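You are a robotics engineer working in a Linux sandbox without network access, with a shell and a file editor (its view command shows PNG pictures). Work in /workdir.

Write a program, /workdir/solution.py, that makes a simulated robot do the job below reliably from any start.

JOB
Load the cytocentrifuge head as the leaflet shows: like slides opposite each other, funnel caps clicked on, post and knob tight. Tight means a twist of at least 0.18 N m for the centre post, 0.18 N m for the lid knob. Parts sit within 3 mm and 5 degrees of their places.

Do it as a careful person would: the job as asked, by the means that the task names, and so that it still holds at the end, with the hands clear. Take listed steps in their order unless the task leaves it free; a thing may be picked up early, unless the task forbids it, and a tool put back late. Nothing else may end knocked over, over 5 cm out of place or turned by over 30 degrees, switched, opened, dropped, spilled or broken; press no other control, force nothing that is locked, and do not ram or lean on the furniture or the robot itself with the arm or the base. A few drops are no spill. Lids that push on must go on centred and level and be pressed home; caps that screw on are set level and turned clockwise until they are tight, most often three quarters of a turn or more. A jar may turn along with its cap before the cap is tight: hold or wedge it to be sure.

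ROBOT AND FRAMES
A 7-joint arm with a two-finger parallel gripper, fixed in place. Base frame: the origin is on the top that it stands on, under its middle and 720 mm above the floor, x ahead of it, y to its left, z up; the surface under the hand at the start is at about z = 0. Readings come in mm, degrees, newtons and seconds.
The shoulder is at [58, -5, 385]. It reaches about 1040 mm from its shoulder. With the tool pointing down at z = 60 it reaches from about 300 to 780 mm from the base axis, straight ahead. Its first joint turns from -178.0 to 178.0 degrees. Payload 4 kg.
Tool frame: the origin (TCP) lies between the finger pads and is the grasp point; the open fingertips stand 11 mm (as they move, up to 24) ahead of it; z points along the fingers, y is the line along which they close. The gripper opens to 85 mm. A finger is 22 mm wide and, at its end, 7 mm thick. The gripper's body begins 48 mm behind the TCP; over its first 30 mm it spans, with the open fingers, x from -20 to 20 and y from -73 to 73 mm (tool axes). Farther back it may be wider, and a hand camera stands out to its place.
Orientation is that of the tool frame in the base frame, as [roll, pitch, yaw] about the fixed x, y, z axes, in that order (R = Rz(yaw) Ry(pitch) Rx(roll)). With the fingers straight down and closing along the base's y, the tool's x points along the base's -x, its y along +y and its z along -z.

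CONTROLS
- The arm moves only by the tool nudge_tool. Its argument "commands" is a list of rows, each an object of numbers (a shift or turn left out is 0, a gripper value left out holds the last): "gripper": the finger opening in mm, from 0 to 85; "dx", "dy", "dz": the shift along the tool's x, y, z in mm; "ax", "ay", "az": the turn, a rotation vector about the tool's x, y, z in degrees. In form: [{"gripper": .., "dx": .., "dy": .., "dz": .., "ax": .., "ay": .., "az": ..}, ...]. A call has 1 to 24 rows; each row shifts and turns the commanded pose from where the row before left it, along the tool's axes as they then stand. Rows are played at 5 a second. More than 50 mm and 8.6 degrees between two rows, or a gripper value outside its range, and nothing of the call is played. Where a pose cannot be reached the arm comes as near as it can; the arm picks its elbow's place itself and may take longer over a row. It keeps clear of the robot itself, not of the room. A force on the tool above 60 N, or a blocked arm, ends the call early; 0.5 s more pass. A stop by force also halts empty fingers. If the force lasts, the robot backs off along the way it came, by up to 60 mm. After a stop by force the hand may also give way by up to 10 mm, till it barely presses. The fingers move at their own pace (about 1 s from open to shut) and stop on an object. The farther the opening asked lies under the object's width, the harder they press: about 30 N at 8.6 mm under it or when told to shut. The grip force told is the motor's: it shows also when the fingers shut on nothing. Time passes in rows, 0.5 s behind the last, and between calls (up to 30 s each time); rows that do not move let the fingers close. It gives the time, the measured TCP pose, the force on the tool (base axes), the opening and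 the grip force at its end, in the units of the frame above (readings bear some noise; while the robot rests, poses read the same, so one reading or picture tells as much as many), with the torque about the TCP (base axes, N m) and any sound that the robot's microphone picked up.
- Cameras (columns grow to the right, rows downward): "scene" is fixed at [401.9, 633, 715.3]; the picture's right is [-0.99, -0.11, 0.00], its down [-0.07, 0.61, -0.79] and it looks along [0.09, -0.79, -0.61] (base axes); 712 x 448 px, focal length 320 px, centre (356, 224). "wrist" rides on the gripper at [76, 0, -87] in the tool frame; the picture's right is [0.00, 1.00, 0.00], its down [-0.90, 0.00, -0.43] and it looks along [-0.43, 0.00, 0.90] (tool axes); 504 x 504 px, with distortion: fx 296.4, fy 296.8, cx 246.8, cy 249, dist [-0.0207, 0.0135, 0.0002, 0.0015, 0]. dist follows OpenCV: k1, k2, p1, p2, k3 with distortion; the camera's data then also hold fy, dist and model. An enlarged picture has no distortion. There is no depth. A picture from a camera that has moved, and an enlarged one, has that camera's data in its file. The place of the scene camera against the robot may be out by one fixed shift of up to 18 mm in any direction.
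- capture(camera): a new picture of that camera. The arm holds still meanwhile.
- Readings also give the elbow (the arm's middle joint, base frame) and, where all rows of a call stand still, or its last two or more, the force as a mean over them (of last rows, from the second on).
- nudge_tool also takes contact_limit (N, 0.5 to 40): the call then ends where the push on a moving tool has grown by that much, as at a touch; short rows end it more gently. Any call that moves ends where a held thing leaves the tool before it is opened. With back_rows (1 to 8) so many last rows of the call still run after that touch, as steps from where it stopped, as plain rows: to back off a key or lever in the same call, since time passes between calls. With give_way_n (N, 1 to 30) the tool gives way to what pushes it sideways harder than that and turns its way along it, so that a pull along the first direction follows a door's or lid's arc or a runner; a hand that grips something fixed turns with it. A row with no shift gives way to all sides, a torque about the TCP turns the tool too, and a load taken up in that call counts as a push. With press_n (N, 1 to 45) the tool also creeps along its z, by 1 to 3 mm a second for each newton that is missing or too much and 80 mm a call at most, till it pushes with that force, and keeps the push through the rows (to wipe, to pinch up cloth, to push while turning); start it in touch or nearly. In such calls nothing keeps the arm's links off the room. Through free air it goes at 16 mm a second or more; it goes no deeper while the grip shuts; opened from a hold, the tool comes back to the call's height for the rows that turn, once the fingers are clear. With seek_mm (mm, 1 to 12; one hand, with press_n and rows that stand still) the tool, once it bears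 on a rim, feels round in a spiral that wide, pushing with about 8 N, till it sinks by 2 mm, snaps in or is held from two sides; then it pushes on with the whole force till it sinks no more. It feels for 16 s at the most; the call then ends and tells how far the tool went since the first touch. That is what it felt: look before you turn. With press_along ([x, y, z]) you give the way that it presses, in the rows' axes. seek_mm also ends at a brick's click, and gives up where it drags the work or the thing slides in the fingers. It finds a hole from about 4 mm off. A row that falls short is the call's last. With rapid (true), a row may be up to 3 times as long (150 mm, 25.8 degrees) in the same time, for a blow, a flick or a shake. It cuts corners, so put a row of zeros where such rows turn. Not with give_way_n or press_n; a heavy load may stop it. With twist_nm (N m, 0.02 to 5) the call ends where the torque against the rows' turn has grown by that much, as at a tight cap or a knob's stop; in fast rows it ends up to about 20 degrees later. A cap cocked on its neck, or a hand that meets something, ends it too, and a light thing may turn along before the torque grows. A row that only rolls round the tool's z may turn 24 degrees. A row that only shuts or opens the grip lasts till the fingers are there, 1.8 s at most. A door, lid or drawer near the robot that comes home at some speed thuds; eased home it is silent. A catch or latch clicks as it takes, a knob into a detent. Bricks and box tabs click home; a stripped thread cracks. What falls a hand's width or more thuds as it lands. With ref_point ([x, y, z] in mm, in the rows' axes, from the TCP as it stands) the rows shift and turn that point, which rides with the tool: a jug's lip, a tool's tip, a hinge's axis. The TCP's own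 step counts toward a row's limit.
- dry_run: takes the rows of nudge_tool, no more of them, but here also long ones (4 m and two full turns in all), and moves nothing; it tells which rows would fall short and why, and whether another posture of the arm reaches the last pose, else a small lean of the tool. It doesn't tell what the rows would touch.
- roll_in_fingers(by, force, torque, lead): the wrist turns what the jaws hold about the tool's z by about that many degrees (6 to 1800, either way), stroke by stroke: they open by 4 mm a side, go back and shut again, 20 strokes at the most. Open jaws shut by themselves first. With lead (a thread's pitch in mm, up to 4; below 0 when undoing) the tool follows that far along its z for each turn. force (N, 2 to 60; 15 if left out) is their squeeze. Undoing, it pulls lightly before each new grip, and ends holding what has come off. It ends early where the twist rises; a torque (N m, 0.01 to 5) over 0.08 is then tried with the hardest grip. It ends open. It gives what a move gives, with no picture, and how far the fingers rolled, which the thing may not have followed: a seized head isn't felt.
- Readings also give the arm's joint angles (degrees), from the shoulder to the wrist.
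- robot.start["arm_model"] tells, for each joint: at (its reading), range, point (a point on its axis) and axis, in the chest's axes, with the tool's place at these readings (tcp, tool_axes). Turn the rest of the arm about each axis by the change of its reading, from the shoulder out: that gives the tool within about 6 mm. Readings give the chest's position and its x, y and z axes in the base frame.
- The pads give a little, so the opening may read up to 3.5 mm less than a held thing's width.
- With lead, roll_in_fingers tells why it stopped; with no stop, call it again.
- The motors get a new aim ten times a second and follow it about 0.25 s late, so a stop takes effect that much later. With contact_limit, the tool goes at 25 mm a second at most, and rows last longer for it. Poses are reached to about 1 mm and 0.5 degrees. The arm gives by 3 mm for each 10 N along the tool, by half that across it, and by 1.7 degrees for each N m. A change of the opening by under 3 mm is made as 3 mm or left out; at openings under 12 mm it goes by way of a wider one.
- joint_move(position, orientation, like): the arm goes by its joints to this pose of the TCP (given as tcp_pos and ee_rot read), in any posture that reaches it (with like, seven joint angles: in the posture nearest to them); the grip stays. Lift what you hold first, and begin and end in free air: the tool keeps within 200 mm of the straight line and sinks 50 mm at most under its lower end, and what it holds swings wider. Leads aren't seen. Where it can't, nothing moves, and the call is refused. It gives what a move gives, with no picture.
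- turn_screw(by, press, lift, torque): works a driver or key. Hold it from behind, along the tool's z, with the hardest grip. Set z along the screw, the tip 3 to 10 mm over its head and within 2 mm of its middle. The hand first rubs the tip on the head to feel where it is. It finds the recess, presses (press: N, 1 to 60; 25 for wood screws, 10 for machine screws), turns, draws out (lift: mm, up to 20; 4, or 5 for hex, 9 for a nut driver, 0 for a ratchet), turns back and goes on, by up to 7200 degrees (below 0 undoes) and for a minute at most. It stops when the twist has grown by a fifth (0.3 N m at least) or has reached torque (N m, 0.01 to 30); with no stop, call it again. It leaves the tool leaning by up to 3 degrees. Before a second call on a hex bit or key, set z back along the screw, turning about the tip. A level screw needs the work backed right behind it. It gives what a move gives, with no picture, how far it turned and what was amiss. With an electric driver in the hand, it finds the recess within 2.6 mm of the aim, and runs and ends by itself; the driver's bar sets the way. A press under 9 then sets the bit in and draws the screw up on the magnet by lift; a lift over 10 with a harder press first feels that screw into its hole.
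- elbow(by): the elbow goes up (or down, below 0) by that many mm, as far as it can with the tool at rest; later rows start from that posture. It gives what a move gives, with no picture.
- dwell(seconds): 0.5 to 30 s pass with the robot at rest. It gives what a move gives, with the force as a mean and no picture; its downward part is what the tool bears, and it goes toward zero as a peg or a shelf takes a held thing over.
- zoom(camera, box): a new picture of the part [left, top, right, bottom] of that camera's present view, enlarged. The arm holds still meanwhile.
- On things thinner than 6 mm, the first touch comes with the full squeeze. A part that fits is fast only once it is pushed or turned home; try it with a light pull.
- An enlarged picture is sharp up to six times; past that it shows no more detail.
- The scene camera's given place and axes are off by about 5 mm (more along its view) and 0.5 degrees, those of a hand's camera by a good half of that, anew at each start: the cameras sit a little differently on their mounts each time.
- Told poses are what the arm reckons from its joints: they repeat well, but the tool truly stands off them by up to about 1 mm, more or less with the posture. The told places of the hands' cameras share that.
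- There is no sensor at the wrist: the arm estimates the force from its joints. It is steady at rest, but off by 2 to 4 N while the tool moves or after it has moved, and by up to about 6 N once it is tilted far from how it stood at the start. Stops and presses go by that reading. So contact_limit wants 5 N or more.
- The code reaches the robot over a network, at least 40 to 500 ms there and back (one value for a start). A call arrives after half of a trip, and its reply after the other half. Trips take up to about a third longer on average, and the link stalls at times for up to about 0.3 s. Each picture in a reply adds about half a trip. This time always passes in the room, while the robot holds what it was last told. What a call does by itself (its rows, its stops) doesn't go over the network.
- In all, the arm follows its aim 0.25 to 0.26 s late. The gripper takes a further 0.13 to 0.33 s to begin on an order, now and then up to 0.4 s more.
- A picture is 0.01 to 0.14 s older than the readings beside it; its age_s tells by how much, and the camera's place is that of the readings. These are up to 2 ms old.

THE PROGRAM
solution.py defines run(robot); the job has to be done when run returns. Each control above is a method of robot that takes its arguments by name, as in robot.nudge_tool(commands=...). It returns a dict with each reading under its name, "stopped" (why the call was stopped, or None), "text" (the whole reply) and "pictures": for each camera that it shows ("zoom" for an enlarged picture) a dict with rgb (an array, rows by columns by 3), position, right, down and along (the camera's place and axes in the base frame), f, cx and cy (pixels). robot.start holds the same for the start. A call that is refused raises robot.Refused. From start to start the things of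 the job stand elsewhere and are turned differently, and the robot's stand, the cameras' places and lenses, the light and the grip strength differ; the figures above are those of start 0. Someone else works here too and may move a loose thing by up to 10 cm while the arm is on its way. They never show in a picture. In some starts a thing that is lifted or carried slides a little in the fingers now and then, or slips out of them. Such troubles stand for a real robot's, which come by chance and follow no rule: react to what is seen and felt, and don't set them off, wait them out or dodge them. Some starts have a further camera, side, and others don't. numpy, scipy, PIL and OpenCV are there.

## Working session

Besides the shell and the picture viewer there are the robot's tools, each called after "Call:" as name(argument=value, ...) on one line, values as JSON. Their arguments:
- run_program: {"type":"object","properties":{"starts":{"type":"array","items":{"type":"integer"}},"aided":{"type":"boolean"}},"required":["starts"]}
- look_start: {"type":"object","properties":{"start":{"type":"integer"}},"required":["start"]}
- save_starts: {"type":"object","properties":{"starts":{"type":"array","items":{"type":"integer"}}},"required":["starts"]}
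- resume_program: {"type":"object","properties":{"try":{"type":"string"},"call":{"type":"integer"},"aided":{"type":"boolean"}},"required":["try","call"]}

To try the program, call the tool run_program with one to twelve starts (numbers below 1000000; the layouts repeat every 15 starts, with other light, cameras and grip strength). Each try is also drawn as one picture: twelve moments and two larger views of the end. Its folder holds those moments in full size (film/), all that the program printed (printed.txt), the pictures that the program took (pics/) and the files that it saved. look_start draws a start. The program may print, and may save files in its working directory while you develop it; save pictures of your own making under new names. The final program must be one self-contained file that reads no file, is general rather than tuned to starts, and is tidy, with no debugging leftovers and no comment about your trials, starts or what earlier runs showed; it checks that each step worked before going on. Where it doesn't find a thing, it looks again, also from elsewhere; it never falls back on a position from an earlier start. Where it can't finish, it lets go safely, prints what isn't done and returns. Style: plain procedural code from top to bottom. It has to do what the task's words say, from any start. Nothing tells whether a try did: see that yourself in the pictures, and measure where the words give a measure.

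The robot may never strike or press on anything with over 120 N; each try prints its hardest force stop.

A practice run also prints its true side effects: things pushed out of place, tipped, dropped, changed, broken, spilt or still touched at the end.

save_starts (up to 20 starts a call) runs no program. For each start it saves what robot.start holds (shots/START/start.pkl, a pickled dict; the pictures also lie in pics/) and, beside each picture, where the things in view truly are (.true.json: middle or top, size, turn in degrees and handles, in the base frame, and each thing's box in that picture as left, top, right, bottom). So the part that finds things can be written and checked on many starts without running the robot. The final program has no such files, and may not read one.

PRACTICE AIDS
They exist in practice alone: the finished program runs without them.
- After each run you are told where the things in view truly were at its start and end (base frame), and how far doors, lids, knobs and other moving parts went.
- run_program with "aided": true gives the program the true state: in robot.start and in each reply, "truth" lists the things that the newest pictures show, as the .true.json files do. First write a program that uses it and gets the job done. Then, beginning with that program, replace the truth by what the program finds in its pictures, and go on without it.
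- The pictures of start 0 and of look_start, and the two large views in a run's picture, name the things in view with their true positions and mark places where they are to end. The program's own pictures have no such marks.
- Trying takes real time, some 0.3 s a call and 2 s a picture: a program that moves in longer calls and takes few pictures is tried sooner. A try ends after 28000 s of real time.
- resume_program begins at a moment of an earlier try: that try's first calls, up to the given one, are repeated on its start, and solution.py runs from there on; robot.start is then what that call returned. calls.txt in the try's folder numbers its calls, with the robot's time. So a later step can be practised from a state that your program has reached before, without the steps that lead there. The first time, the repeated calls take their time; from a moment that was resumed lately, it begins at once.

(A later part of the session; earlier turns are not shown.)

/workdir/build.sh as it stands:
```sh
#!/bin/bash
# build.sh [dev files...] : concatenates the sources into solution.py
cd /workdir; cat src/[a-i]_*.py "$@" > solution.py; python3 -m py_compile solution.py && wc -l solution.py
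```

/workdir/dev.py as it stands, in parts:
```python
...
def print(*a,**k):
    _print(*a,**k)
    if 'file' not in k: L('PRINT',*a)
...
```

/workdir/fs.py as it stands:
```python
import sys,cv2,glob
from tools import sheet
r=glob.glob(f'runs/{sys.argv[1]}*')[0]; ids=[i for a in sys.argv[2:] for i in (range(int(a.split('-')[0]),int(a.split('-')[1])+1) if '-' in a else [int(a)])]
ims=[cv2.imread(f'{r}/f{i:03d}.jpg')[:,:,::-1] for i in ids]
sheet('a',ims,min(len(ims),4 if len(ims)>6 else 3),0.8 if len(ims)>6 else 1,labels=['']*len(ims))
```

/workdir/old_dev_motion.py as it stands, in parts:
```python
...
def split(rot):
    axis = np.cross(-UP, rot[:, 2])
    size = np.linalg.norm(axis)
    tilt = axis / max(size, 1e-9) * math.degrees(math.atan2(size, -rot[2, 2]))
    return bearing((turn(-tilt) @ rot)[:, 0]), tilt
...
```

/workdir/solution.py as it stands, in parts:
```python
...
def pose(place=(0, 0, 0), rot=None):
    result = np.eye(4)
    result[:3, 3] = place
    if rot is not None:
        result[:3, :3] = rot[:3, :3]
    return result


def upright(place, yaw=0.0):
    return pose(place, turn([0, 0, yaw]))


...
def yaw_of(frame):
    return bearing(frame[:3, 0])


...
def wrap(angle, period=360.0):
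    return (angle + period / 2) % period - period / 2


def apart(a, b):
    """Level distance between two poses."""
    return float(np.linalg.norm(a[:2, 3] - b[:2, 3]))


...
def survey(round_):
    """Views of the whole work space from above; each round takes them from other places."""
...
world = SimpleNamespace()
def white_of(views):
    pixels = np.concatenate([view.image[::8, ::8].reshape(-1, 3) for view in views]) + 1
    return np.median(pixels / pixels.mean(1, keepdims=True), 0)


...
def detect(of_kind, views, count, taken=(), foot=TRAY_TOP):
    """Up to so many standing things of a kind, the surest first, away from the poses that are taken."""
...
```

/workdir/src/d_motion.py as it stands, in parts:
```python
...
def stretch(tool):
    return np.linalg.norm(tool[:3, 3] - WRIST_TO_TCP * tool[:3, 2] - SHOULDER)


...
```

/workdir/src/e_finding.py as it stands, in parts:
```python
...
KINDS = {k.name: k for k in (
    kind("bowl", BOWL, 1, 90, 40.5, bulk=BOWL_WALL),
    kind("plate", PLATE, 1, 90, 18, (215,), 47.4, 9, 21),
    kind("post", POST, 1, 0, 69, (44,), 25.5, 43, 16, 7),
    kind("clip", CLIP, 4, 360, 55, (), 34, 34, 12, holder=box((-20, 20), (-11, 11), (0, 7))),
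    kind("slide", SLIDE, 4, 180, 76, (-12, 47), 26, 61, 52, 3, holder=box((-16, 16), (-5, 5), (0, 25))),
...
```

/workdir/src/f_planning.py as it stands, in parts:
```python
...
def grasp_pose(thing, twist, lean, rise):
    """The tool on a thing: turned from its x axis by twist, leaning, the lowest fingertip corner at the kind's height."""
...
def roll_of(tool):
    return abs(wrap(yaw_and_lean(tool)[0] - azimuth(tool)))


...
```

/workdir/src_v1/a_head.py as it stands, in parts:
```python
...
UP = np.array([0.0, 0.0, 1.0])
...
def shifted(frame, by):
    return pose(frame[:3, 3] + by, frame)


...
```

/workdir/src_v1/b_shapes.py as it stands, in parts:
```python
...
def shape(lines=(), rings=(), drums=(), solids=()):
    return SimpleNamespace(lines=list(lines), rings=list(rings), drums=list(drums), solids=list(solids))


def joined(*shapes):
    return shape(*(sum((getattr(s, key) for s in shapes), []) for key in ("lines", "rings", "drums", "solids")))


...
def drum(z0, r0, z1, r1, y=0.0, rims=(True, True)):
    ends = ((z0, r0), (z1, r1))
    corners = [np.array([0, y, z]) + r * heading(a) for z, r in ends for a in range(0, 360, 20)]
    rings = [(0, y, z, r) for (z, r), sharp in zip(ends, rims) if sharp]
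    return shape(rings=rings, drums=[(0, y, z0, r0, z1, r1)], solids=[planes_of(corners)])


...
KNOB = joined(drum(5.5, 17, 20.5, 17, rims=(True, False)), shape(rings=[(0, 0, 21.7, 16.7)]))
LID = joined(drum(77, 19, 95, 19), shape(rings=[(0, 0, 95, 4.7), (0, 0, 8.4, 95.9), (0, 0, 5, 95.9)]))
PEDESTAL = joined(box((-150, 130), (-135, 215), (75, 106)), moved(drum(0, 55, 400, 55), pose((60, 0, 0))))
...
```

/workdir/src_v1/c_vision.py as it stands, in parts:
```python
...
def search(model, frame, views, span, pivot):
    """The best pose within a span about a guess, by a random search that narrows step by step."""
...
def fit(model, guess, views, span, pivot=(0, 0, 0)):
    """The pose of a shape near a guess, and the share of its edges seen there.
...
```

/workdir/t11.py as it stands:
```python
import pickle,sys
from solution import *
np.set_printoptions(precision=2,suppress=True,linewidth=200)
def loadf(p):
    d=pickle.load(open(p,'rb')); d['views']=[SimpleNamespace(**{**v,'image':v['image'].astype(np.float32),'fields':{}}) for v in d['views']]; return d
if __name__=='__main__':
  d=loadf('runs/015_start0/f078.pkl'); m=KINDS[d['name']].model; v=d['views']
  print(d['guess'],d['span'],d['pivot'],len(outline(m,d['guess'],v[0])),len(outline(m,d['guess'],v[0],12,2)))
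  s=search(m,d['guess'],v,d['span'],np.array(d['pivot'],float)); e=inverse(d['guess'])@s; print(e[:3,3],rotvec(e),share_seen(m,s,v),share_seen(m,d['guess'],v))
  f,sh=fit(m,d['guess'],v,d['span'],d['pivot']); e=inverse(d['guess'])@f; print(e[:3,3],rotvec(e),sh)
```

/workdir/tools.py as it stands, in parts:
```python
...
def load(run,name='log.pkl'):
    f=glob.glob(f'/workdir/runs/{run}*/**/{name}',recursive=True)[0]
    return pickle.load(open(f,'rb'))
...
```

View /workdir/v/a.png

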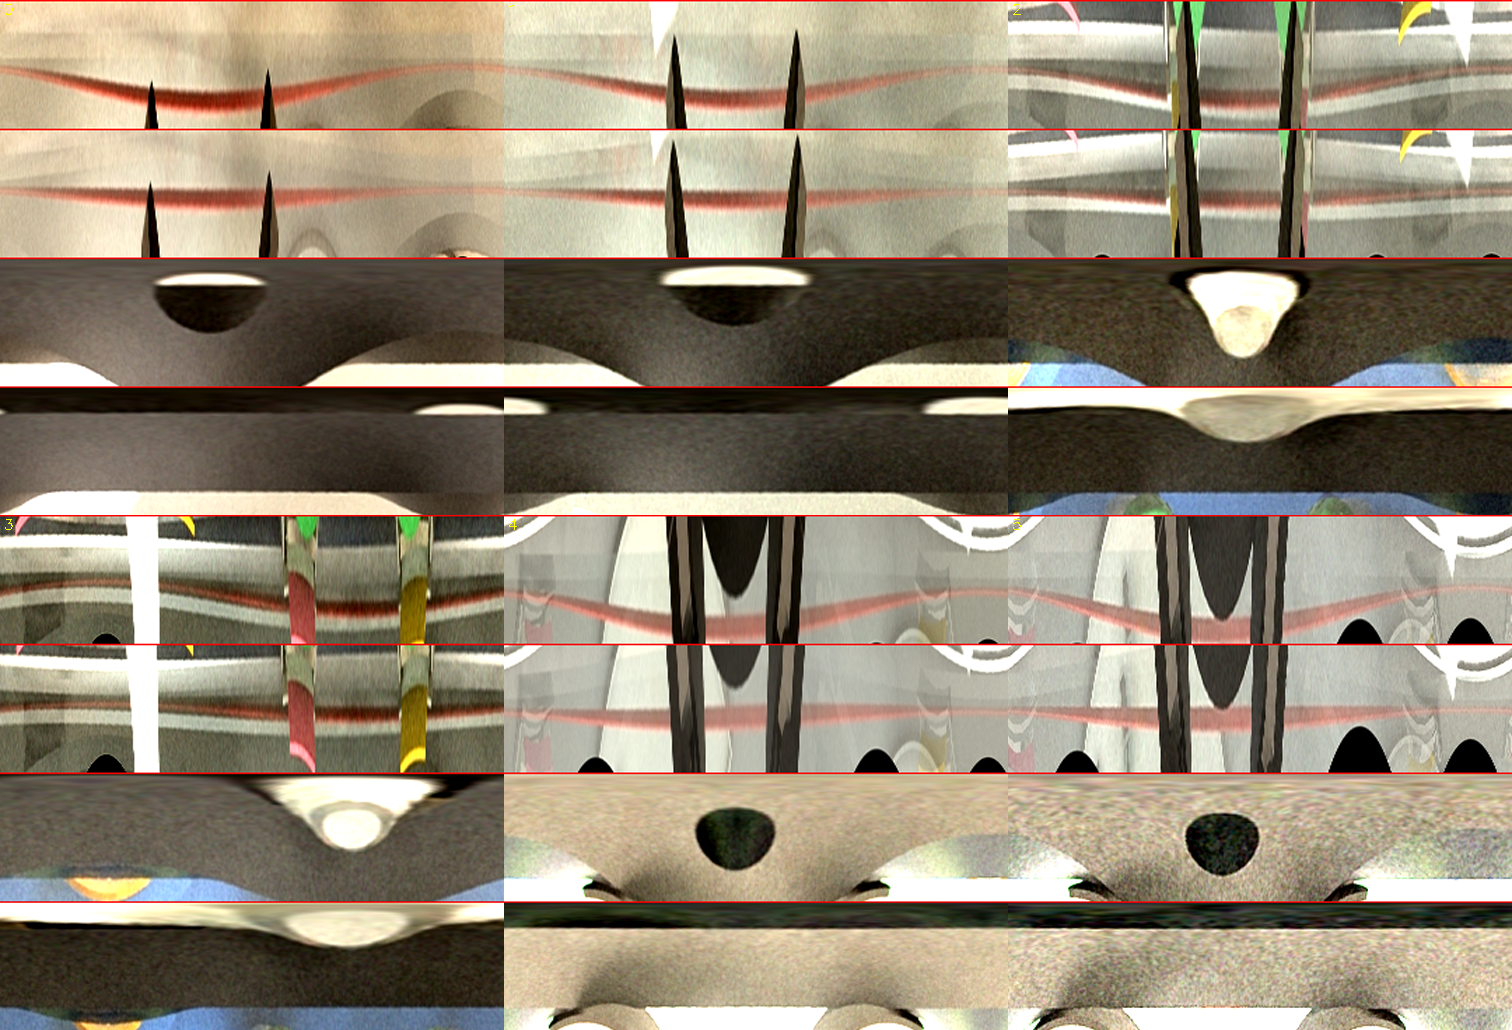

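```bash
cd /workdir; sed -i 's/shape(rings=\[(0, 0, 95, 4.7), (0, 0, 8.4, 95.9), (0, 0, 5, 95.9)\])/shape(rings=[(0, 0, 95, 4.7), (0, 0, 8, 96), (0, 0, 12, 96.3)])/' src/b_shapes.py; ./build.sh; cat > t13.py <<'E'
from t11 import *
HANDLE=joined(drum(77,19,95,19),shape(rings=[(0,0,95,4.7)]))
for p in ('016_start2/f110','016_start3/f112','016_start1/f111','016_start3/f117','016_start3/f118','016_start3/f119','016_start2/f146','016_start1/f113','016_start0/f113','016_start3/f114'):
    d=loadf(f'runs/{p}.pkl'); v=d['views'][0]; g=d['guess'].copy(); o=[]
    for m in (HANDLE,LID):
        f,s=fit(m,g,[v],(4,4,7,0,0,0),(0,0,90)); o+=[f[:3,3],'%.2f'%s]
    print(p,d['who'],g[:3,3],*o)
E
python t13.py;  awk '$1>=292 && $1<=304' runs/016_start0/log.txt | cut -c1-150; grep THINGS runs/016_start[123]/log.txt | cut -c1-800; awk '$1>=278 && $1<=312' runs/016_start2/log.txt | cut -c1-190
```

```text
1268 solution.py
016_start2/f110 grip [ 720.49 -303.11    4.  ] [ 720.49 -303.31    2.46] 0.93 [ 720.53 -303.38    2.84] 0.93
016_start3/f112 grip [ 764.52 -252.47    4.  ] [ 764.23 -252.83    3.03] 1.00 [ 764.23 -252.86    3.42] 0.93
016_start1/f111 grip [ 753.62 -272.56    4.  ] [ 753.62 -273.24    3.98] 1.00 [ 753.63 -273.11    4.61] 1.00
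016_start3/f117 stands_in [582.41  12.49  34.99] [581.83  12.86  31.02] 0.92 [582.59  12.62  32.51] 0.75
016_start3/f118 stands_in [582.94  12.53  37.08] [582.    12.31  30.39] 0.96 [581.75  12.89  32.54] 0.78
016_start3/f119 stands_in [581.6   13.12  37.3 ] [582.09  13.35  31.  ] 1.00 [582.13  12.22  37.65] 0.70
016_start2/f146 stands_in [522.91 -41.41  38.08] [522.63 -42.74  31.15] 1.00 [522.41 -41.49  28.82] 0.64
016_start1/f113 measure_hold [557.17  -9.23 104.81] [557.64  -9.12 105.42] 0.93 [557.71  -9.03 105.93] 0.97
016_start0/f113 measure_hold [550.08 -18.58 103.7 ] [550.64 -18.88 103.04] 0.90 [550.95 -18.83 103.5 ] 0.94
016_start3/f114 measure_hold [582.11  12.7  104.4 ] [581.9   12.71 103.23] 0.93 [582.26  12.63 103.93] 0.93
292 nudge_tool 2  t733/1426 [516.5  14.3 117.2] F [-0.4 -1.6  7.7] Tz 0.15 op 0.0 19.7 
293 nudge_tool 2  t734/1430 [517.7  13.2 116.4] F [-0.4 -1.9 10.9] Tz 0.11 op 0.0 20.7 
294 nudge_tool 2  t735/1434 [518.   12.9 116. ] F [-0.4 -3.3 14.8] Tz 0.20 op 0.0 20.5 
295 nudge_tool 2  t736/1437 [517.7  13.3 115.9] F [-1.1 -5.  22.2] Tz 0.21 op 0.0 20.3  heard: snap
296 nudge_tool 6  t738/1442 [515.5  14.3 162.4] F [ 0.1  0.5 -0.7] Tz 0.02 op 0.0 23.9 
297   FIT 88 stands_in cap 0.84 d [-0.2  0.7 -0.5] [0. 0. 0.] at [515.5  15.7  81. ] y-28.6 tilt0.0
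297 TAKE cap (-15, 0, 0)
298 nudge_tool 11  t742/1450 [ 639.4 -168.1   83.6] F [0.  0.2 1.8] Tz 0.17 op 46.0 0.1 
299   FIT 89 grip cap 0.80 d [0.8 0.3 0. ] [0. 0. 0.] at [ 640.3 -167.7    4. ] y0.0 tilt0.0
300 nudge_tool 5 {'contact_limit': 12} t745/1457 [ 640.1 -167.7   28.2] F [-0.2  0.   2.3] Tz 0.33 op 46.0 0.1 
301 nudge_tool 3  t747/1459 [ 640.2 -167.5   28.5] F [-0.1 -0.5  2.2] Tz 0.37 op 0.0 17.1 
302 nudge_tool 3  t749/1461 [ 640.2 -167.5   28.5] F [-0.2 -0.3  2.1] Tz 0.37 op 36.8 0.0 
303 nudge_tool 4  t750/1463 [ 640.2 -167.4   83.9] F [-0.2 -0.6  0.3] Tz 0.16 op 36.8 0.1 
303 PRINT the fingers did not close on the cap
304 nudge_tool 14  t754/1468 [ 620.1 -349.8  335.3] F [0.4 0.3 0.4] Tz 0.12 op 36.8 0.0 
runs/016_start1/log.txt:68 THINGS plate[357. 124.] y46 0.75; post[214. 193.] y0 0.68; knob[280. 260.] y0 1.00; cap[ 682. -129.] y0 1.00; cap[724. -90.] y0 1.00; cap[ 598. -205.] y0 1.00; cap[ 640. -167.] y0 0.83; lid[ 754. -272.] y0 0.85; funnel[784. -52.] y138 1.00; funnel[ 876. -154.] y131 1.00; funnel[ 829. -102.] y131 1.00; funnel[ 924. -206.] y132 1.00; slide[440. 223.] y135 0.89; slide[389. 272.] y136 0.87; slide[339. 320.] y135 0.83; clip[381. 363.] y136 1.00; clip[482. 267.] y136 0.91; clip[431. 316.] y136 0.85; clip[788.  -5.] y-54 0.73; slide[489. 174.] y138 0.76;
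runs/016_start1/log.txt:208 THINGS knob[280. 260.] y0 1.00; cap[ 681. -129.] y0 1.00; cap[723. -90.] y0 1.00; cap[ 598. -205.] y0 1.00; cap[ 639. -167.] y0 0.83; lid[ 754. -273.] y0 0.82; funnel[784. -52.] y138 1.00; funnel[ 876. -154.] y131 1.00; funnel[ 923. -206.] y132 1.00; funnel[ 829. -103.] y131 1.00; slide[440. 222.] y134 0.89; slide[389. 272.] y136 0.87; slide[339. 321.] y135 0.83; clip[532. 218.] y136 0.94; slide[489. 173.] y137 0.90;
runs/016_start1/log.txt:542 THINGS knob[280. 260.] y0 1.00; lid[ 752. -272.] y0 0.80;
runs/016_start1/log.txt:631 THINGS knob[281. 260.] y0 1.00; lid[ 753. -272.] y0 0.82;
runs/016_start1/log.txt:714 THINGS knob[281. 260.] y0 1.00; lid[ 752. -272.] y0 0.76;
runs/016_start1/log.txt:791 THINGS knob[281. 260.] y0 1.00; lid[ 751. -272.] y0 0.81;
runs/016_start1/log.txt:864 THINGS knob[281. 260.] y0 1.00; lid[ 749. -273.] y0 0.83;
runs/016_start1/log.txt:940 THINGS knob[280. 260.] y0 1.00; lid[ 748. -272.] y0 0.81;
runs/016_start2/log.txt:38 THINGS plate[312.  87.] y41 0.76; post[176. 167.] y0 0.65; knob[248. 230.] y0 1.00; cap[ 691. -123.] y0 1.00; cap[ 607. -199.] y0 1.00; cap[ 564. -237.] y0 1.00; cap[ 649. -160.] y0 0.83; lid[ 721. -305.] y0 0.92; funnel[748. -80.] y121 1.00; funnel[ 843. -187.] y130 0.98; funnel[ 796. -135.] y130 0.98; funnel[ 891. -239.] y133 0.98; slide[357. 231.] y132 0.88; slide[449. 124.] y129 0.84; slide[310. 284.] y133 0.72; slide[ 267. -411.] y24 0.58; clip[402. 272.] y130 1.00; clip[495. 166.] y131 0.89; clip[449. 219.] y131 0.85; clip[356. 324.] y128 0.83;
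runs/016_start2/log.txt:181 THINGS knob[248. 229.] y0 1.00; cap[ 691. -123.] y0 1.00; cap[ 564. -237.] y0 1.00; cap[ 607. -199.] y0 1.00; cap[ 649. -161.] y0 1.00; lid[ 721. -305.] y0 0.92; funnel[ 891. -239.] y133 0.93; funnel[ 844. -187.] y132 0.91; funnel[ 796. -135.] y130 0.91; funnel[748. -80.] y119 0.90; slide[357. 231.] y131 0.92; slide[403. 178.] y131 0.89; slide[310. 284.] y133 0.66;
runs/016_start2/log.txt:317 THINGS knob[248. 230.] y0 1.00; cap[ 690. -122.] y0 1.00; cap[ 606. -198.] y0 1.00; cap[ 564. -237.] y0 1.00; cap[ 648. -159.] y0 0.83; lid[ 720. -303.] y0 0.94; funnel[747. -79.] y123 0.91;
runs/016_start2/log.txt:457 THINGS knob[248. 230.] y0 1.00; lid[ 721. -303.] y0 0.67;
runs/016_start3/log.txt:68 THINGS plate[353. 130.] y41 0.79; post[217. 210.] y0 0.66; knob[288. 272.] y0 1.00; cap[718. -74.] y0 1.00; cap[ 680. -116.] y0 1.00; cap[ 641. -158.] y0 1.00; cap[ 603. -200.] y0 0.89; lid[ 765. -252.] y0 0.83; funnel[774. -30.] y140 1.00; funnel[825. -77.] y137 1.00; funnel[ 927. -172.] y137 1.00; funnel[ 876. -124.] y137 1.00; slide[353. 324.] y131 0.83; slide[443. 222.] y130 0.82; slide[396. 280.] y130 0.79; clip[397. 366.] y131 1.00; clip[490. 263.] y133 0.94; clip[536. 210.] y133 0.94; clip[443. 315.] y130 0.86; slide[489. 170.] y127 0.87;
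278 nudge_tool 3  t802/1493 [488.4 -76.7  98.7] F [-0.1 -0.7 -0.3] Tz 0.00 op 30.9 0.2 
279 nudge_tool 4  t804/1495 [488.  -76.9 153.3] F [-1.6 -0.7  0.4] Tz 0.02 op 30.9 0.0 
280   FIT 74 stands_in funnel 0.83 d [-0.2  0.1  0.7] [ 0.  0. -0.] at [475.1 -89.8  23. ] y134.6 tilt0.0
280 TAKE funnel (60, -36, 0)
281 nudge_tool 15  t810/1505 [ 868.4 -236.   126.7] F [-1.2 -0.6 -0.9] Tz 0.08 op 39.9 0.0 
282   FIT 75 grip funnel 0.94 d [0.3 0.6 0. ] [ 0.   0.  -0.4] at [ 890.5 -239.3    4. ] y132.6 tilt0.0
283 nudge_tool 5 {'contact_limit': 12} t815/1512 [ 899.8 -229.2   82.2] F [-1.1 -1.7  0.8] Tz 0.31 op 39.9 0.0 
284 nudge_tool 3  t817/1516 [ 899.7 -229.4   82.4] F [-1.2 -2.   0.9] Tz 0.34 op 21.2 33.1 
285 nudge_tool 5  t819/1522 [ 895.2 -227.6   96. ] F [-0.8 -0.2  4.4] Tz 0.17 op 20.4 32.4 stopped in row 5: the arm was blocked; the commanded pose is now the measured one
286 nudge_tool 19  t824/1531 [755.5 -72.6 130. ] F [-1.8 -1.2  0. ] Tz 0.08 op 20.4 32.9 
287 nudge_tool 11  t827/1538 [759.  -73.7 137. ] F [-1.5 -0.4  0.8] Tz 0.01 op 20.4 32.5 
288   FIT 76 measure_hold funnel 0.74 d [-2.8 -4.6 -0.6] [-0.  -0.  -4.9] at [755.1 -82.5  58. ] y127.0 tilt0.1
288   FIT 77 measure_hold funnel 0.95 d [-4.1 -6.9 -1.1] [-5.1  2.4 -5. ] at [757.7 -81.9  57.5] y126.8 tilt5.7
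289 nudge_tool 3  t830/1545 [757.7 -72.2 100.4] F [-0.9 -0.9 -0.3] Tz -0.06 op 0.0 21.7 stopped in row 3: the held thing left the tool; the commanded pose is now the measured one
289 PRINT the funnel has slipped out of the fingers
290 nudge_tool 24  t836/1554 [ 650.2 -290.1  334.5] F [-0.5 -0.9 -0.3] Tz -0.01 op 0.0 26.7 
291 nudge_tool 8  t839/1558 [ 620.  -350.3  334.8] F [-1.3 -1.  -0.8] Tz 0.20 op 0.0 26.3 
294 nudge_tool 13  t844/1564 [719.1   0.4 336.8] F [-0.7 -0.8  0.3] Tz -0.14 op 0.0 26.3 
297 nudge_tool 13  t848/1573 [618.7 349.8 337.4] F [-0.9 -0.9 -0.2] Tz 0.09 op 0.0 26.7 
300 nudge_tool 11  t853/1581 [347.3 318.8 336.4] F [-0.8 -1.  -0.9] Tz 0.12 op 0.0 26.3 
303 nudge_tool 12  t857/1589 [489.9  -0.6 334.9] F [-1.2 -0.6 -1. ] Tz 0.07 op 0.0 26.7 
306 nudge_tool 12  t862/1598 [ 348.2 -319.8  335.1] F [-1.1 -1.7 -0.3] Tz 0.10 op 0.0 25.9 
309 nudge_tool 8  t866/1605 [ 294.4 -233.8  335.5] F [ 0.6 -1.3  0.5] Tz -0.22 op 0.0 26.9 
312 nudge_tool 11  t870/1613 [389.2  28.5 335.3] F [ 0.6 -1.7 -0.9] Tz -0.20 op 0.0 26.7 
```

```bash
cd /workdir; grep THINGS runs/016_start0/log.txt | cut -c1-700; grep -A6 "TAKE cap" runs/016_start0/log.txt | grep -E "FIT|nudge_tool 3|contact" | cut -c1-130; for s in 0 1 3; do grep -A5 -E "TAKE funnel \(-?[0-9]+, -?[2-4][0-9]" runs/016_start$s/log.txt | cut -c1-150 | grep -E "TAKE|nudge_tool [35] "; done; python fs.py 016_start0 85 89 90 91
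```

```text
38 THINGS plate[312.  76.] y45 0.77; post[171. 147.] y0 0.71; knob[238. 214.] y0 1.00; cap[ 678. -125.] y0 1.00; cap[ 565. -254.] y0 1.00; cap[ 602. -211.] y0 1.00; cap[ 640. -168.] y0 1.00; lid[ 728. -302.] y0 0.94; funnel[ 837. -171.] y140 1.00; funnel[ 890. -217.] y141 0.98; funnel[ 783. -124.] y136 0.98; funnel[730. -78.] y137 0.96; slide[445. 124.] y135 0.96; slide[297. 273.] y135 0.94; slide[347. 223.] y136 0.93; slide[396. 173.] y135 0.85; clip[341. 316.] y135 0.93; clip[489. 166.] y135 0.81; clip[440. 216.] y135 0.81; clip[390. 266.] y135 0.79;
330 THINGS knob[238. 214.] y0 1.00; cap[ 695. -131.] y0 1.00; cap[ 602. -210.] y0 1.00; cap[ 565. -253.] y0 1.00; lid[ 729. -302.] y0 0.99;
474 THINGS knob[239. 214.] y0 1.00; lid[ 728. -301.] y0 0.97;
275   FIT 82 grip cap 0.83 d [0.1 0.1 0. ] [0. 0. 0.] at [ 677.6 -124.6    4. ] y0.0 tilt0.0
276 nudge_tool 5 {'contact_limit': 12} t707/1378 [ 677.3 -125.1   29. ] F [0.8 0.7 2.5] Tz 0.36 op 46.0 0.0 
277 nudge_tool 3  t708/1381 [ 677.5 -125.1   29.3] F [0.2 1.6 3. ] Tz 0.42 op 27.1 30.1 
299   FIT 89 grip cap 0.80 d [0.8 0.3 0. ] [0. 0. 0.] at [ 640.3 -167.7    4. ] y0.0 tilt0.0
300 nudge_tool 5 {'contact_limit': 12} t745/1457 [ 640.1 -167.7   28.2] F [-0.2  0.   2.3] Tz 0.33 op 46.0 0.1 
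301 nudge_tool 3  t747/1459 [ 640.2 -167.5   28.5] F [-0.1 -0.5  2.2] Tz 0.37 op 0.0 17.1 
302 nudge_tool 3  t749/1461 [ 640.2 -167.5   28.5] F [-0.2 -0.3  2.1] Tz 0.37 op 36.8 0.0 
332   FIT 90 grip cap 0.81 d [ 0.1 -0.1  0. ] [0. 0. 0.] at [ 695.5 -130.7    4. ] y0.0 tilt0.0
333 nudge_tool 5 {'contact_limit': 12} t796/1539 [ 696.1 -130.9   29.4] F [-0.2  0.5  2.9] Tz 0.21 op 46.0 0.0 
334 nudge_tool 3  t798/1541 [ 696.  -130.8   29.7] F [-0.9 -0.5  0.7] Tz 0.24 op 27.6 29.8 
354   FIT 97 grip cap 0.77 d [ 0.2 -0.1  0. ] [0. 0. 0.] at [ 602.5 -210.5    4. ] y0.0 tilt0.0
355 nudge_tool 5 {'contact_limit': 12} t834/1628 [ 602.5 -210.    28.7] F [-1.1  0.5  1.9] Tz 0.27 op 46.0 0.1 
356 nudge_tool 3  t835/1632 [ 602.6 -210.1   29. ] F [-1.2  0.1  2.3] Tz 0.27 op 27.1 29.6 
375   FIT 104 grip cap 0.80 d [ 0.3 -0.1  0. ] [0. 0. 0.] at [ 565.1 -253.6    4. ] y0.0 tilt0.0
376 nudge_tool 5 {'contact_limit': 12} t869/1715 [ 565.6 -253.4   28. ] F [-1.4  0.2  0.8] Tz 0.23 op 46.0 0.2 
377 nudge_tool 3  t871/1717 [ 565.3 -253.3   28.2] F [0.7 0.2 0.1] Tz 0.18 op 27.1 30.0 
198 TAKE funnel (75, -24, 0)
201 nudge_tool 5 {'contact_limit': 12} t541/1101 [ 848.4 -155.6   83.6] F [0.6 0.1 0.6] Tz 0.11 op 40.0 0.0 
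202 nudge_tool 3  t543/1104 [ 848.4 -155.7   83.7] F [0.6 0.  1. ] Tz 0.13 op 21.2 30.1 
203 nudge_tool 5  t545/1107 [ 848.3 -155.6  118.7] F [ 0.4  1.6 -0.4] Tz 0.02 op 21.2 29.7 
244 TAKE funnel (60, -36, 0)
247 nudge_tool 5 {'contact_limit': 12} t643/1284 [ 897.  -204.6   81.7] F [-0.2  0.1  1.1] Tz 0.10 op 40.0 0.1 
248 nudge_tool 3  t645/1286 [ 897.  -204.6   81.8] F [-0.1 -0.1  1.3] Tz 0.12 op 21.2 29.8 
249 nudge_tool 5  t646/1289 [ 897.1 -204.8  116.8] F [-0.1  0.2  1.5] Tz 0.00 op 21.2 30.0 
284 TAKE funnel (90, -20, 0)
287 nudge_tool 5 {'contact_limit': 12} t799/1433 [843.6 -90.7  82.4] F [ 0.8 -0.6  3.5] Tz 0.04 op 39.9 0.1 
288 nudge_tool 3  t801/1437 [843.7 -90.8  82.7] F [ 0.7 -0.7  3.6] Tz 0.01 op 22.1 34.0 
289 nudge_tool 5  t803/1441 [843.8 -90.9 118.2] F [2.3 0.4 1.1] Tz -0.05 op 22.1 33.8 
316 TAKE funnel (75, -30, 0)
320 nudge_tool 5 {'contact_limit': 12} t896/1615 [ 888.7 -142.1   81.2] F [ 1.6 -0.8  1. ] Tz -0.02 op 39.9 0.0 
321 nudge_tool 3  t898/1619 [ 888.8 -142.2   82. ] F [ 1.8 -0.9  1.6] Tz 0.03 op 21.1 33.9 
343 TAKE funnel (15, -38, 3)
347 nudge_tool 5 {'contact_limit': 12} t966/1738 [ 932.9 -192.2   84.6] F [ 1.3  0.8 -0.5] Tz -0.30 op 39.9 0.1 
348 nudge_tool 3  t968/1742 [ 933.1 -192.1   84.9] F [ 1.2  1.  -0.3] Tz -0.29 op 20.8 33.5 
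257 TAKE funnel (60, -24, 0)
260 nudge_tool 5 {'contact_limit': 12} t666/1306 [ 888.5 -108.2   81.4] F [ 0.3 -0.8 -1.9] Tz 0.06 op 40.0 0.0 
261 nudge_tool 3  t668/1309 [ 888.5 -108.3   81.5] F [ 0.3 -0.9 -1.7] Tz 0.06 op 21.2 28.4 
262 nudge_tool 5  t669/1312 [ 888.3 -109.2  117.3] F [-0.1 -0.6 -0.8] Tz -0.07 op 21.2 29.2 
285 TAKE funnel (15, -36, 3)
288 nudge_tool 5 {'contact_limit': 12} t730/1401 [ 936.5 -154.6   85. ] F [ 1.5 -2.2 -1.7] Tz 0.05 op 40.0 0.0 
289 nudge_tool 3  t732/1404 [ 936.6 -154.6   85.2] F [ 1.5 -2.2 -1.4] Tz 0.06 op 21.2 28.9 
290 nudge_tool 5  t733/1407 [ 936.9 -154.7  119.9] F [ 0.2 -0.7 -1.3] Tz -0.13 op 21.2 28.5 
```

View /workdir/v/a.png

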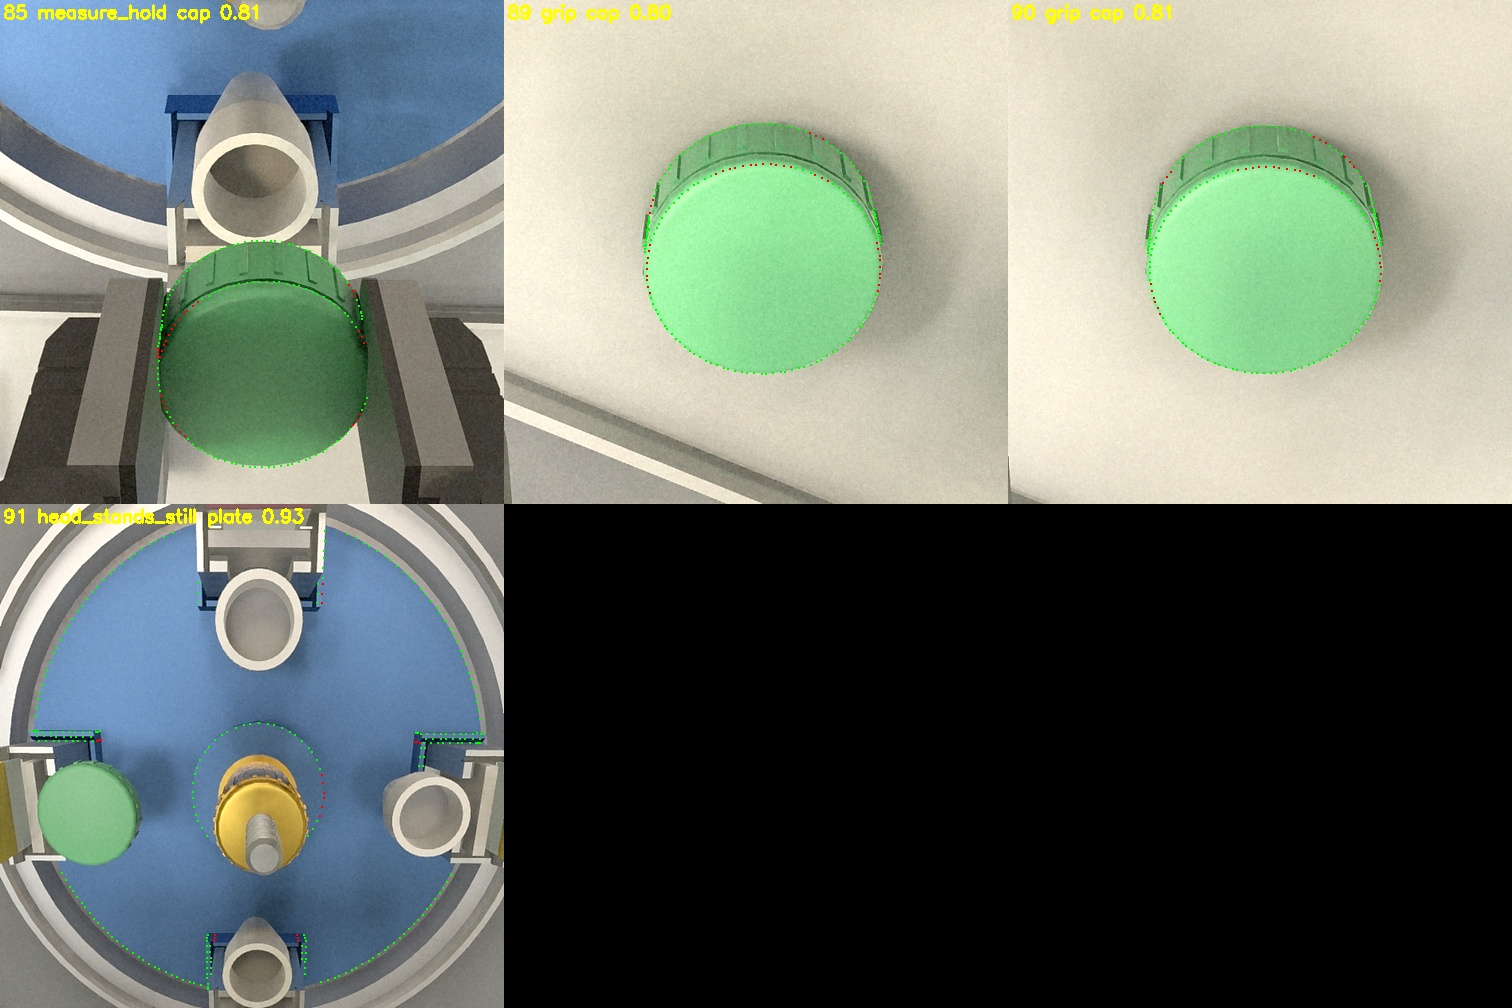

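```bash
cd /workdir; cat > t14.py <<'E'
from t11 import *
import re
for r,n in (('016_start2',75),('016_start0',None),('016_start1',None),('016_start3',None)):
    L=open(f'runs/{r}/log.txt').read().split('\n')
    for i,l in enumerate(L):
        m=re.search(r'TAKE funnel \((.*)\)',l)
        if m:
            g=eval(m.group(1))
            if not g[1]: continue
            n=int(re.search(r'FIT (\d+)',' '.join(L[i:i+5])).group(1)); d=loadf(f'runs/{r}/f{n:03d}.pkl')
            t=grasp_pose(SimpleNamespace(kind=KINDS['funnel'],frame=d['frame']),*g)
            print(r,g,t[:3,3],'stretch %.1f %.1f'%(stretch(t),stretch(shifted(t,35*UP))),'roll %.0f'%roll_of(t))
import pickle
st=pickle.load(open('shots/0/start.pkl','rb')); am=st['arm_model']; print(am)
E
python t14.py; sed -n '283,290p' runs/016_start2/calls.txt; ls runs/016_start2/film; ls runs/016_start2/pics | wc -l
```

```text
016_start2 (75, -24, 0) [ 856.55 -175.17   82.44] stretch 723.7 723.6 roll 140
016_start2 (90, -12, 0) [ 810.51 -122.81   81.77] stretch 722.2 723.0 roll 128
016_start2 (60, -36, 0) [ 899.8  -227.48   81.97] stretch 715.8 714.1 roll 152
016_start0 (75, -24, 0) [ 848.01 -156.63   82.44] stretch 720.4 720.3 roll 135
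016_start0 (90, -8, 0) [ 796.51 -109.98   81.3 ] stretch 722.3 723.3 roll 123
016_start0 (60, -36, 0) [ 897.55 -203.41   81.97] stretch 717.4 715.7 roll 147
016_start1 (90, -20, 0) [843.26 -90.53  82.34] stretch 722.8 723.1 roll 131
016_start1 (90, -6, 0) [796.73 -38.3   81.01] stretch 715.1 716.2 roll 135
016_start1 (75, -30, 0) [ 888.96 -142.65   82.35] stretch 724.5 723.7 roll 143
016_start1 (90, -4, 0) [796.91 -38.6   80.7 ] stretch 723.1 724.2 roll 134
016_start1 (15, -38, 3) [ 933.58 -191.33   84.78] stretch 720.5 718.6 roll 160
016_start1 (90, -4, 0) [796.71 -38.32  80.7 ] stretch 722.6 723.7 roll 135
016_start3 (75, -14, 0) [837.01 -62.37  81.96] stretch 721.1 721.9 roll 143
016_start3 (90, -2, 0) [786.26 -14.84  80.36] stretch 719.4 720.5 roll 131
016_start3 (60, -24, 0) [ 888.15 -109.83   82.44] stretch 723.4 723.3 roll 155
016_start3 (90, -2, 0) [785.67 -14.58  80.36] stretch 718.8 719.9 roll 131
016_start3 (15, -36, 3) [ 936.34 -154.77   84.97] stretch 720.2 718.7 roll 162
016_start3 (90, -2, 0) [786.21 -14.39  80.36] stretch 719.3 720.4 roll 131
{'at': [-17.64, 37.61, 27.2, 72.76, -16.97, 73.51, -135.24], 'range': [[-175.0, 175.0], [-126.0, 126.0], [-175.0, 175.0], [2.0, 145.0], [-175.0, 175.0], [-117.0, 117.0], [-175.0, 175.0]], 'point': [[60.0, 0.0, -128.3], [58.4, -5.1, 0.0], [178.8, -50.1, 166.7], [305.0, -84.3, 331.6], [451.0, -220.3, 270.7], [523.3, -291.6, 240.7], [523.5, -291.4, 73.2]], 'axis': [[0.0, 0.0, 1.0], [0.3031, 0.953, 0.0], [-0.5815, 0.185, -0.7922], [0.6147, 0.7378, -0.279], [-0.6813, 0.6748, 0.2835], [0.7039, 0.7103, 0.001], [-0.0009, -0.0005, 1.0]], 'slides': [False, False, False, False, False, False, False], 'tcp': [523.7, -291.4, -68.8], 'tool_axes': [[-1.0, -0.0003, -0.0009], [-0.0003, 1.0, 0.0005], [0.0009, 0.0005, -1.0]]}
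283 814.9 s nudge_tool
284 817.0 s nudge_tool
285 819.4 s nudge_tool
286 824.3 s nudge_tool
287 827.4 s nudge_tool
288 827.9 s zoom
289 830.5 s nudge_tool
290 836.2 s nudge_tool
00_0s.png
01_40s.png
02_73s.png
03_148s.png
04_269s.png
05_397s.png
06_498s.png
07_691s.png
08_953s.png
09_1237s.png
10_1377s.png
11_1554s.png
388
```

```bash
cd /workdir; python fs.py 016_start2 75 76 77; grep -n "FIT 78\|FIT 79" runs/016_start2/log.txt | cut -c1-200; awk '$1>=317 && $1<=333' runs/016_start2/log.txt | cut -c1-150 | grep -E "FIT|LOW|TAKE"
```

```text
324:320   FIT 78 grip funnel 0.83 d [-2.8 -0.2  0. ] [ 0.  0. 10.] at [748.3 -81.2   4. ] y132.8 tilt0.0
330:326   FIT 79 head_stands_still plate 0.86 d [ 0.1 -0.2 -1.1] [ 0.  0. -0.] at [523.4 -42.5  10.9] y44.6 tilt0.0
317 TAKE funnel (90, 0, 0)
320   FIT 78 grip funnel 0.83 d [-2.8 -0.2  0. ] [ 0.  0. 10.] at [748.3 -81.2   4. ] y132.8 tilt0.0
326   FIT 79 head_stands_still plate 0.86 d [ 0.1 -0.2 -1.1] [ 0.  0. -0.] at [523.4 -42.5  10.9] y44.6 tilt0.0
328   FIT 80 measure_hold funnel 0.89 d [-0.1 -1.2 -1.3] [ 0.  -0.  -0.5] at [476.8   4.8 109. ] y44.3 tilt0.2
328   FIT 81 insert clip 0.95 d [0.3 0.1 0. ] [ 0.   0.  -0.2] at [474.9   7.4  18. ] y44.7 tilt0.0
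330   LOWERED funnel [-0.6 -1.3 -1.7] [0.2 0.3 0.2]
333   FIT 82 stands_in funnel 0.76 d [0.4 0.9 0.5] [ 0.   0.  -0.7] at [476.    5.9  22.8] y44.1 tilt0.0
333 TAKE cap (-15, 0, 0)
```

View /workdir/v/a.png

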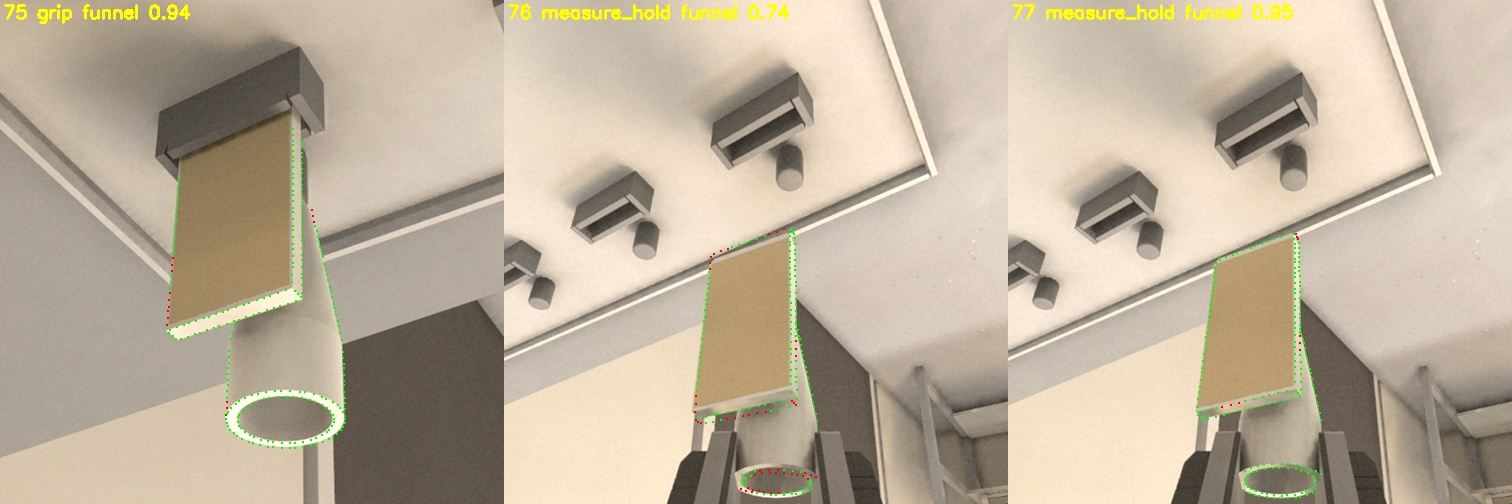

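```bash
cd /workdir; ls shots | tr '\n' ' '; ls shots/0 shots/0/pics; head -c 600 shots/0/pics/*scene*.true.json; sed -n 1,14p t4.py
```

```text
0 1 10 11 12 13 14 2 3 4 5 6 7 8 9 shots/0:
pics
start.pkl

shots/0/pics:
000_scene.json
000_scene.png
000_scene.true.json
000_wrist.json
000_wrist.png
000_wrist.true.json
{"time_s": 0.0, "things": [{"name": "rotor bowl", "centre": [550.0, -19.0, 26.0], "size": [201.0, 201.0, 52.0], "yaw": 136.0, "tilt": 0, "foot_top_z": [0.0, 52.0], "box": [294, 242, 363, 299]}, {"name": "carrier plate", "centre": [312.0, 75.0, 16.0], "size": [172.0, 172.0, 24.0], "yaw": 135.0, "tilt": 0, "foot_top_z": [4.0, 28.0], "box": [378, 280, 442, 334]}, {"name": "slide clip", "centre": [489.0, 166.0, 33.0], "size": [34.0, 16.0, 58.0], "yaw": 135.0, "tilt": 0, "foot_top_z": [4.0, 62.0], "box": [333, 308, 347, 334]}, {"name": "cell slide", "centre": [445.0, 123.0, 42.0], "size": [26.0, 1.exec(open('devv.py').read())
import pickle,sys
def ld(n): 
    d=pickle.load(open(f'runs/008_start{n}/data.pkl','rb'))
    for k in ('survey','cal'): d[k]=[SimpleNamespace(**dict(v,image=v['image'].astype(np.float32),fields={},solids=v['solids'][:6])) for v in d[k]]
    return d
if __name__=='__main__':
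    d=ld(int(sys.argv[1]))
    print([ (t['name'] if 'name' in t else t.keys(),t['centre'],t['yaw']) for t in d['truth']])
    print(d['survey'][0].image.shape,d['survey'][0].focal)
    sheet('a',[v.image.astype(np.uint8) for v in d['survey']],6,0.6)
```

```bash
cd /workdir; cat > t15.py <<'E'
"""offline detection over saved surveys"""
from t11 import *
import solution as S, json, glob, re, time
N={'bowl':'rotor bowl','plate':'carrier plate','clip':'slide clip','slide':'cell slide','funnel':'sample funnel','cap':'funnel cap','lid':'rotor lid'}
def surveys():
    out=[]
    for p in sorted(glob.glob('runs/*/survey.pkl')):
        n=int(re.search(r'start(\d+)',p).group(1))
        if int(p[5:8])>=15: out.append((p,n))
    for p in sorted(glob.glob('runs/008*/data.pkl')): out.append((p,int(re.search(r'start(\d+)',p).group(1))))
    return out
def load(p,n):
    d=pickle.load(open(p,'rb')); d=d['survey'] if isinstance(d,dict) else d[:18]
    views=[SimpleNamespace(**dict(v,image=v['image'].astype(np.float32),fields={},solids=v['solids'][:6])) for v in d]
    f=glob.glob(f'shots/{n}/pics/*scene.true.json')
    T=json.load(open(f[0]))['things'] if f else None
    return views,T
def truth_frames(T,name):
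    return [upright((*t['centre'][:2],4),t['yaw'])@pose((0,14.3*(name=='funnel'),0)) for t in T if t['name']==N.get(name)]
if __name__=='__main__':
  for p,n in surveys():
    if sys.argv[2:] and not any(a in p for a in sys.argv[2:]): continue
    views,T=load(p,n); world.white=white_of(views); world.doubts=[]; print(p,len(views))
    for name in sys.argv[1].split(','):
        k=KINDS[name]; taken=[f for o in N if o!=name and not (o=='clip' and name=='slide') for f in truth_frames(T,o)]
        t=time.time(); r=detect(k,views,k.count,taken); F=truth_frames(T,name)
        o=[]
        for th in r:
            m=[f for f in F if apart(f,th.frame)<12]
            o.append('%.2f'%th.share+('(%.0f y%.0f)'%(apart(m[0],th.frame),wrap(yaw_of(th.frame)-yaw_of(m[0]),k.period or 1)) if m else ' FALSE@%.0f,%.0f'%tuple(th.frame[:2,3])))
        print('   ',name,'%.0fs'%(time.time()-t),' | '.join(o),*['MISS@%.0f,%.0f'%tuple(f[:2,3]) for f in F if all(apart(f,th.frame)>12 for th in r)])
E
python t15.py slide,clip
```

```text
runs/015_start0/survey.pkl 18
    slide 8s 0.93(1 y1) | 0.89(1 y0) | 0.89(2 y-3) | 0.76(0 y-6)
    clip 13s 0.96(2 y-0) | 0.89(1 y0) | 0.86(0 y-1) | 0.77(1 y-0)
runs/015_start6/survey.pkl 18
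    slide 6s 1.00(0 y1) | 1.00(0 y-1) | 0.96(0 y0) | 0.83(1 y-1)
    clip 17s 0.96(1 y-0) | 0.84(1 y-0) | 0.83(1 y-1) | 0.78(0 y-1)
runs/016_start0/survey.pkl 18
    slide 8s 0.96(1 y-0) | 0.94(1 y0) | 0.93(1 y1) | 0.85(1 y0)
    clip 17s 0.93(2 y0) | 0.81(0 y-0) | 0.81(1 y-0) | 0.79(1 y-0)
runs/016_start1/survey.pkl 18
    slide 8s 0.89(1 y-1) | 0.87(1 y0) | 0.83(1 y-1) MISS@489,174
    clip 17s 1.00(3 y-0) | 0.91(0 y-0) | 0.85(1 y0) | 0.73 FALSE@788,-5 MISS@532,218
runs/016_start2/survey.pkl 18
    slide 8s 0.88(1 y1) | 0.84(2 y-2) | 0.72(1 y2) | 0.58 FALSE@267,-411 MISS@402,178
    clip 17s 1.00(1 y-1) | 0.89(0 y-0) | 0.85(0 y-0) | 0.83(1 y-3)
runs/016_start3/survey.pkl 18
    slide 7s 0.83(5 y-0) | 0.82(2 y-1) | 0.79(4 y-1) MISS@488,171
    clip 20s 1.00(3 y0) | 0.94(2 y2) | 0.94(2 y2) | 0.86(2 y-1)
runs/008_start11/data.pkl 18
    slide 8s 0.91(7 y3) | 0.83(7 y3) | 0.61 FALSE@494,178
    clip 18s 0.90(6 y-0) | 0.77 FALSE@786,-14 | 0.76(10 y-179) | 0.57 FALSE@341,63 MISS@533,219 MISS@481,266
runs/008_start12/data.pkl 18
    slide 8s 0.82(5 y-7) | 0.78(6 y-0) | 0.71(9 y-5) | 0.68(5 y1)
    clip 16s 0.86(4 y-1) | 0.84(3 y-0) | 0.82(4 y-0) | 0.82(4 y-1)
runs/008_start14/data.pkl 18
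    slide 9s 0.74(4 y-0) | 0.70(3 y0) | 0.70(4 y-2) MISS@450,135
    clip 18s 0.88(5 y0) | 0.82 FALSE@767,-33 | 0.80 FALSE@725,-437 | 0.74 FALSE@389,-406 MISS@496,177 MISS@448,228 MISS@401,280
runs/008_start4/data.pkl 18
    slide 8s 0.67(3 y-1) | 0.67(5 y-3) MISS@677,93 MISS@776,192
    clip 16s 0.93(3 y0) | 0.80(2 y-1) | 0.74(3 y0) | 0.68 FALSE@647,317 MISS@672,0
runs/008_start6/data.pkl 18
    slide 7s 1.00(0 y2) | 0.93(2 y-0) | 0.83(2 y0) | 0.82(4 y1)
    clip 18s 0.87(1 y0) | 0.83(1 y-1) | 0.71(1 y-0) | 0.68(2 y1)
runs/008_start8/data.pkl 18
    slide 8s 0.89(4 y-0) | 0.73(3 y-5) MISS@455,144 MISS@405,193
    clip 18s 0.97(3 y0) | 0.79 FALSE@442,-430 | 0.79(3 y-1) | 0.78(3 y-1) MISS@448,238
```

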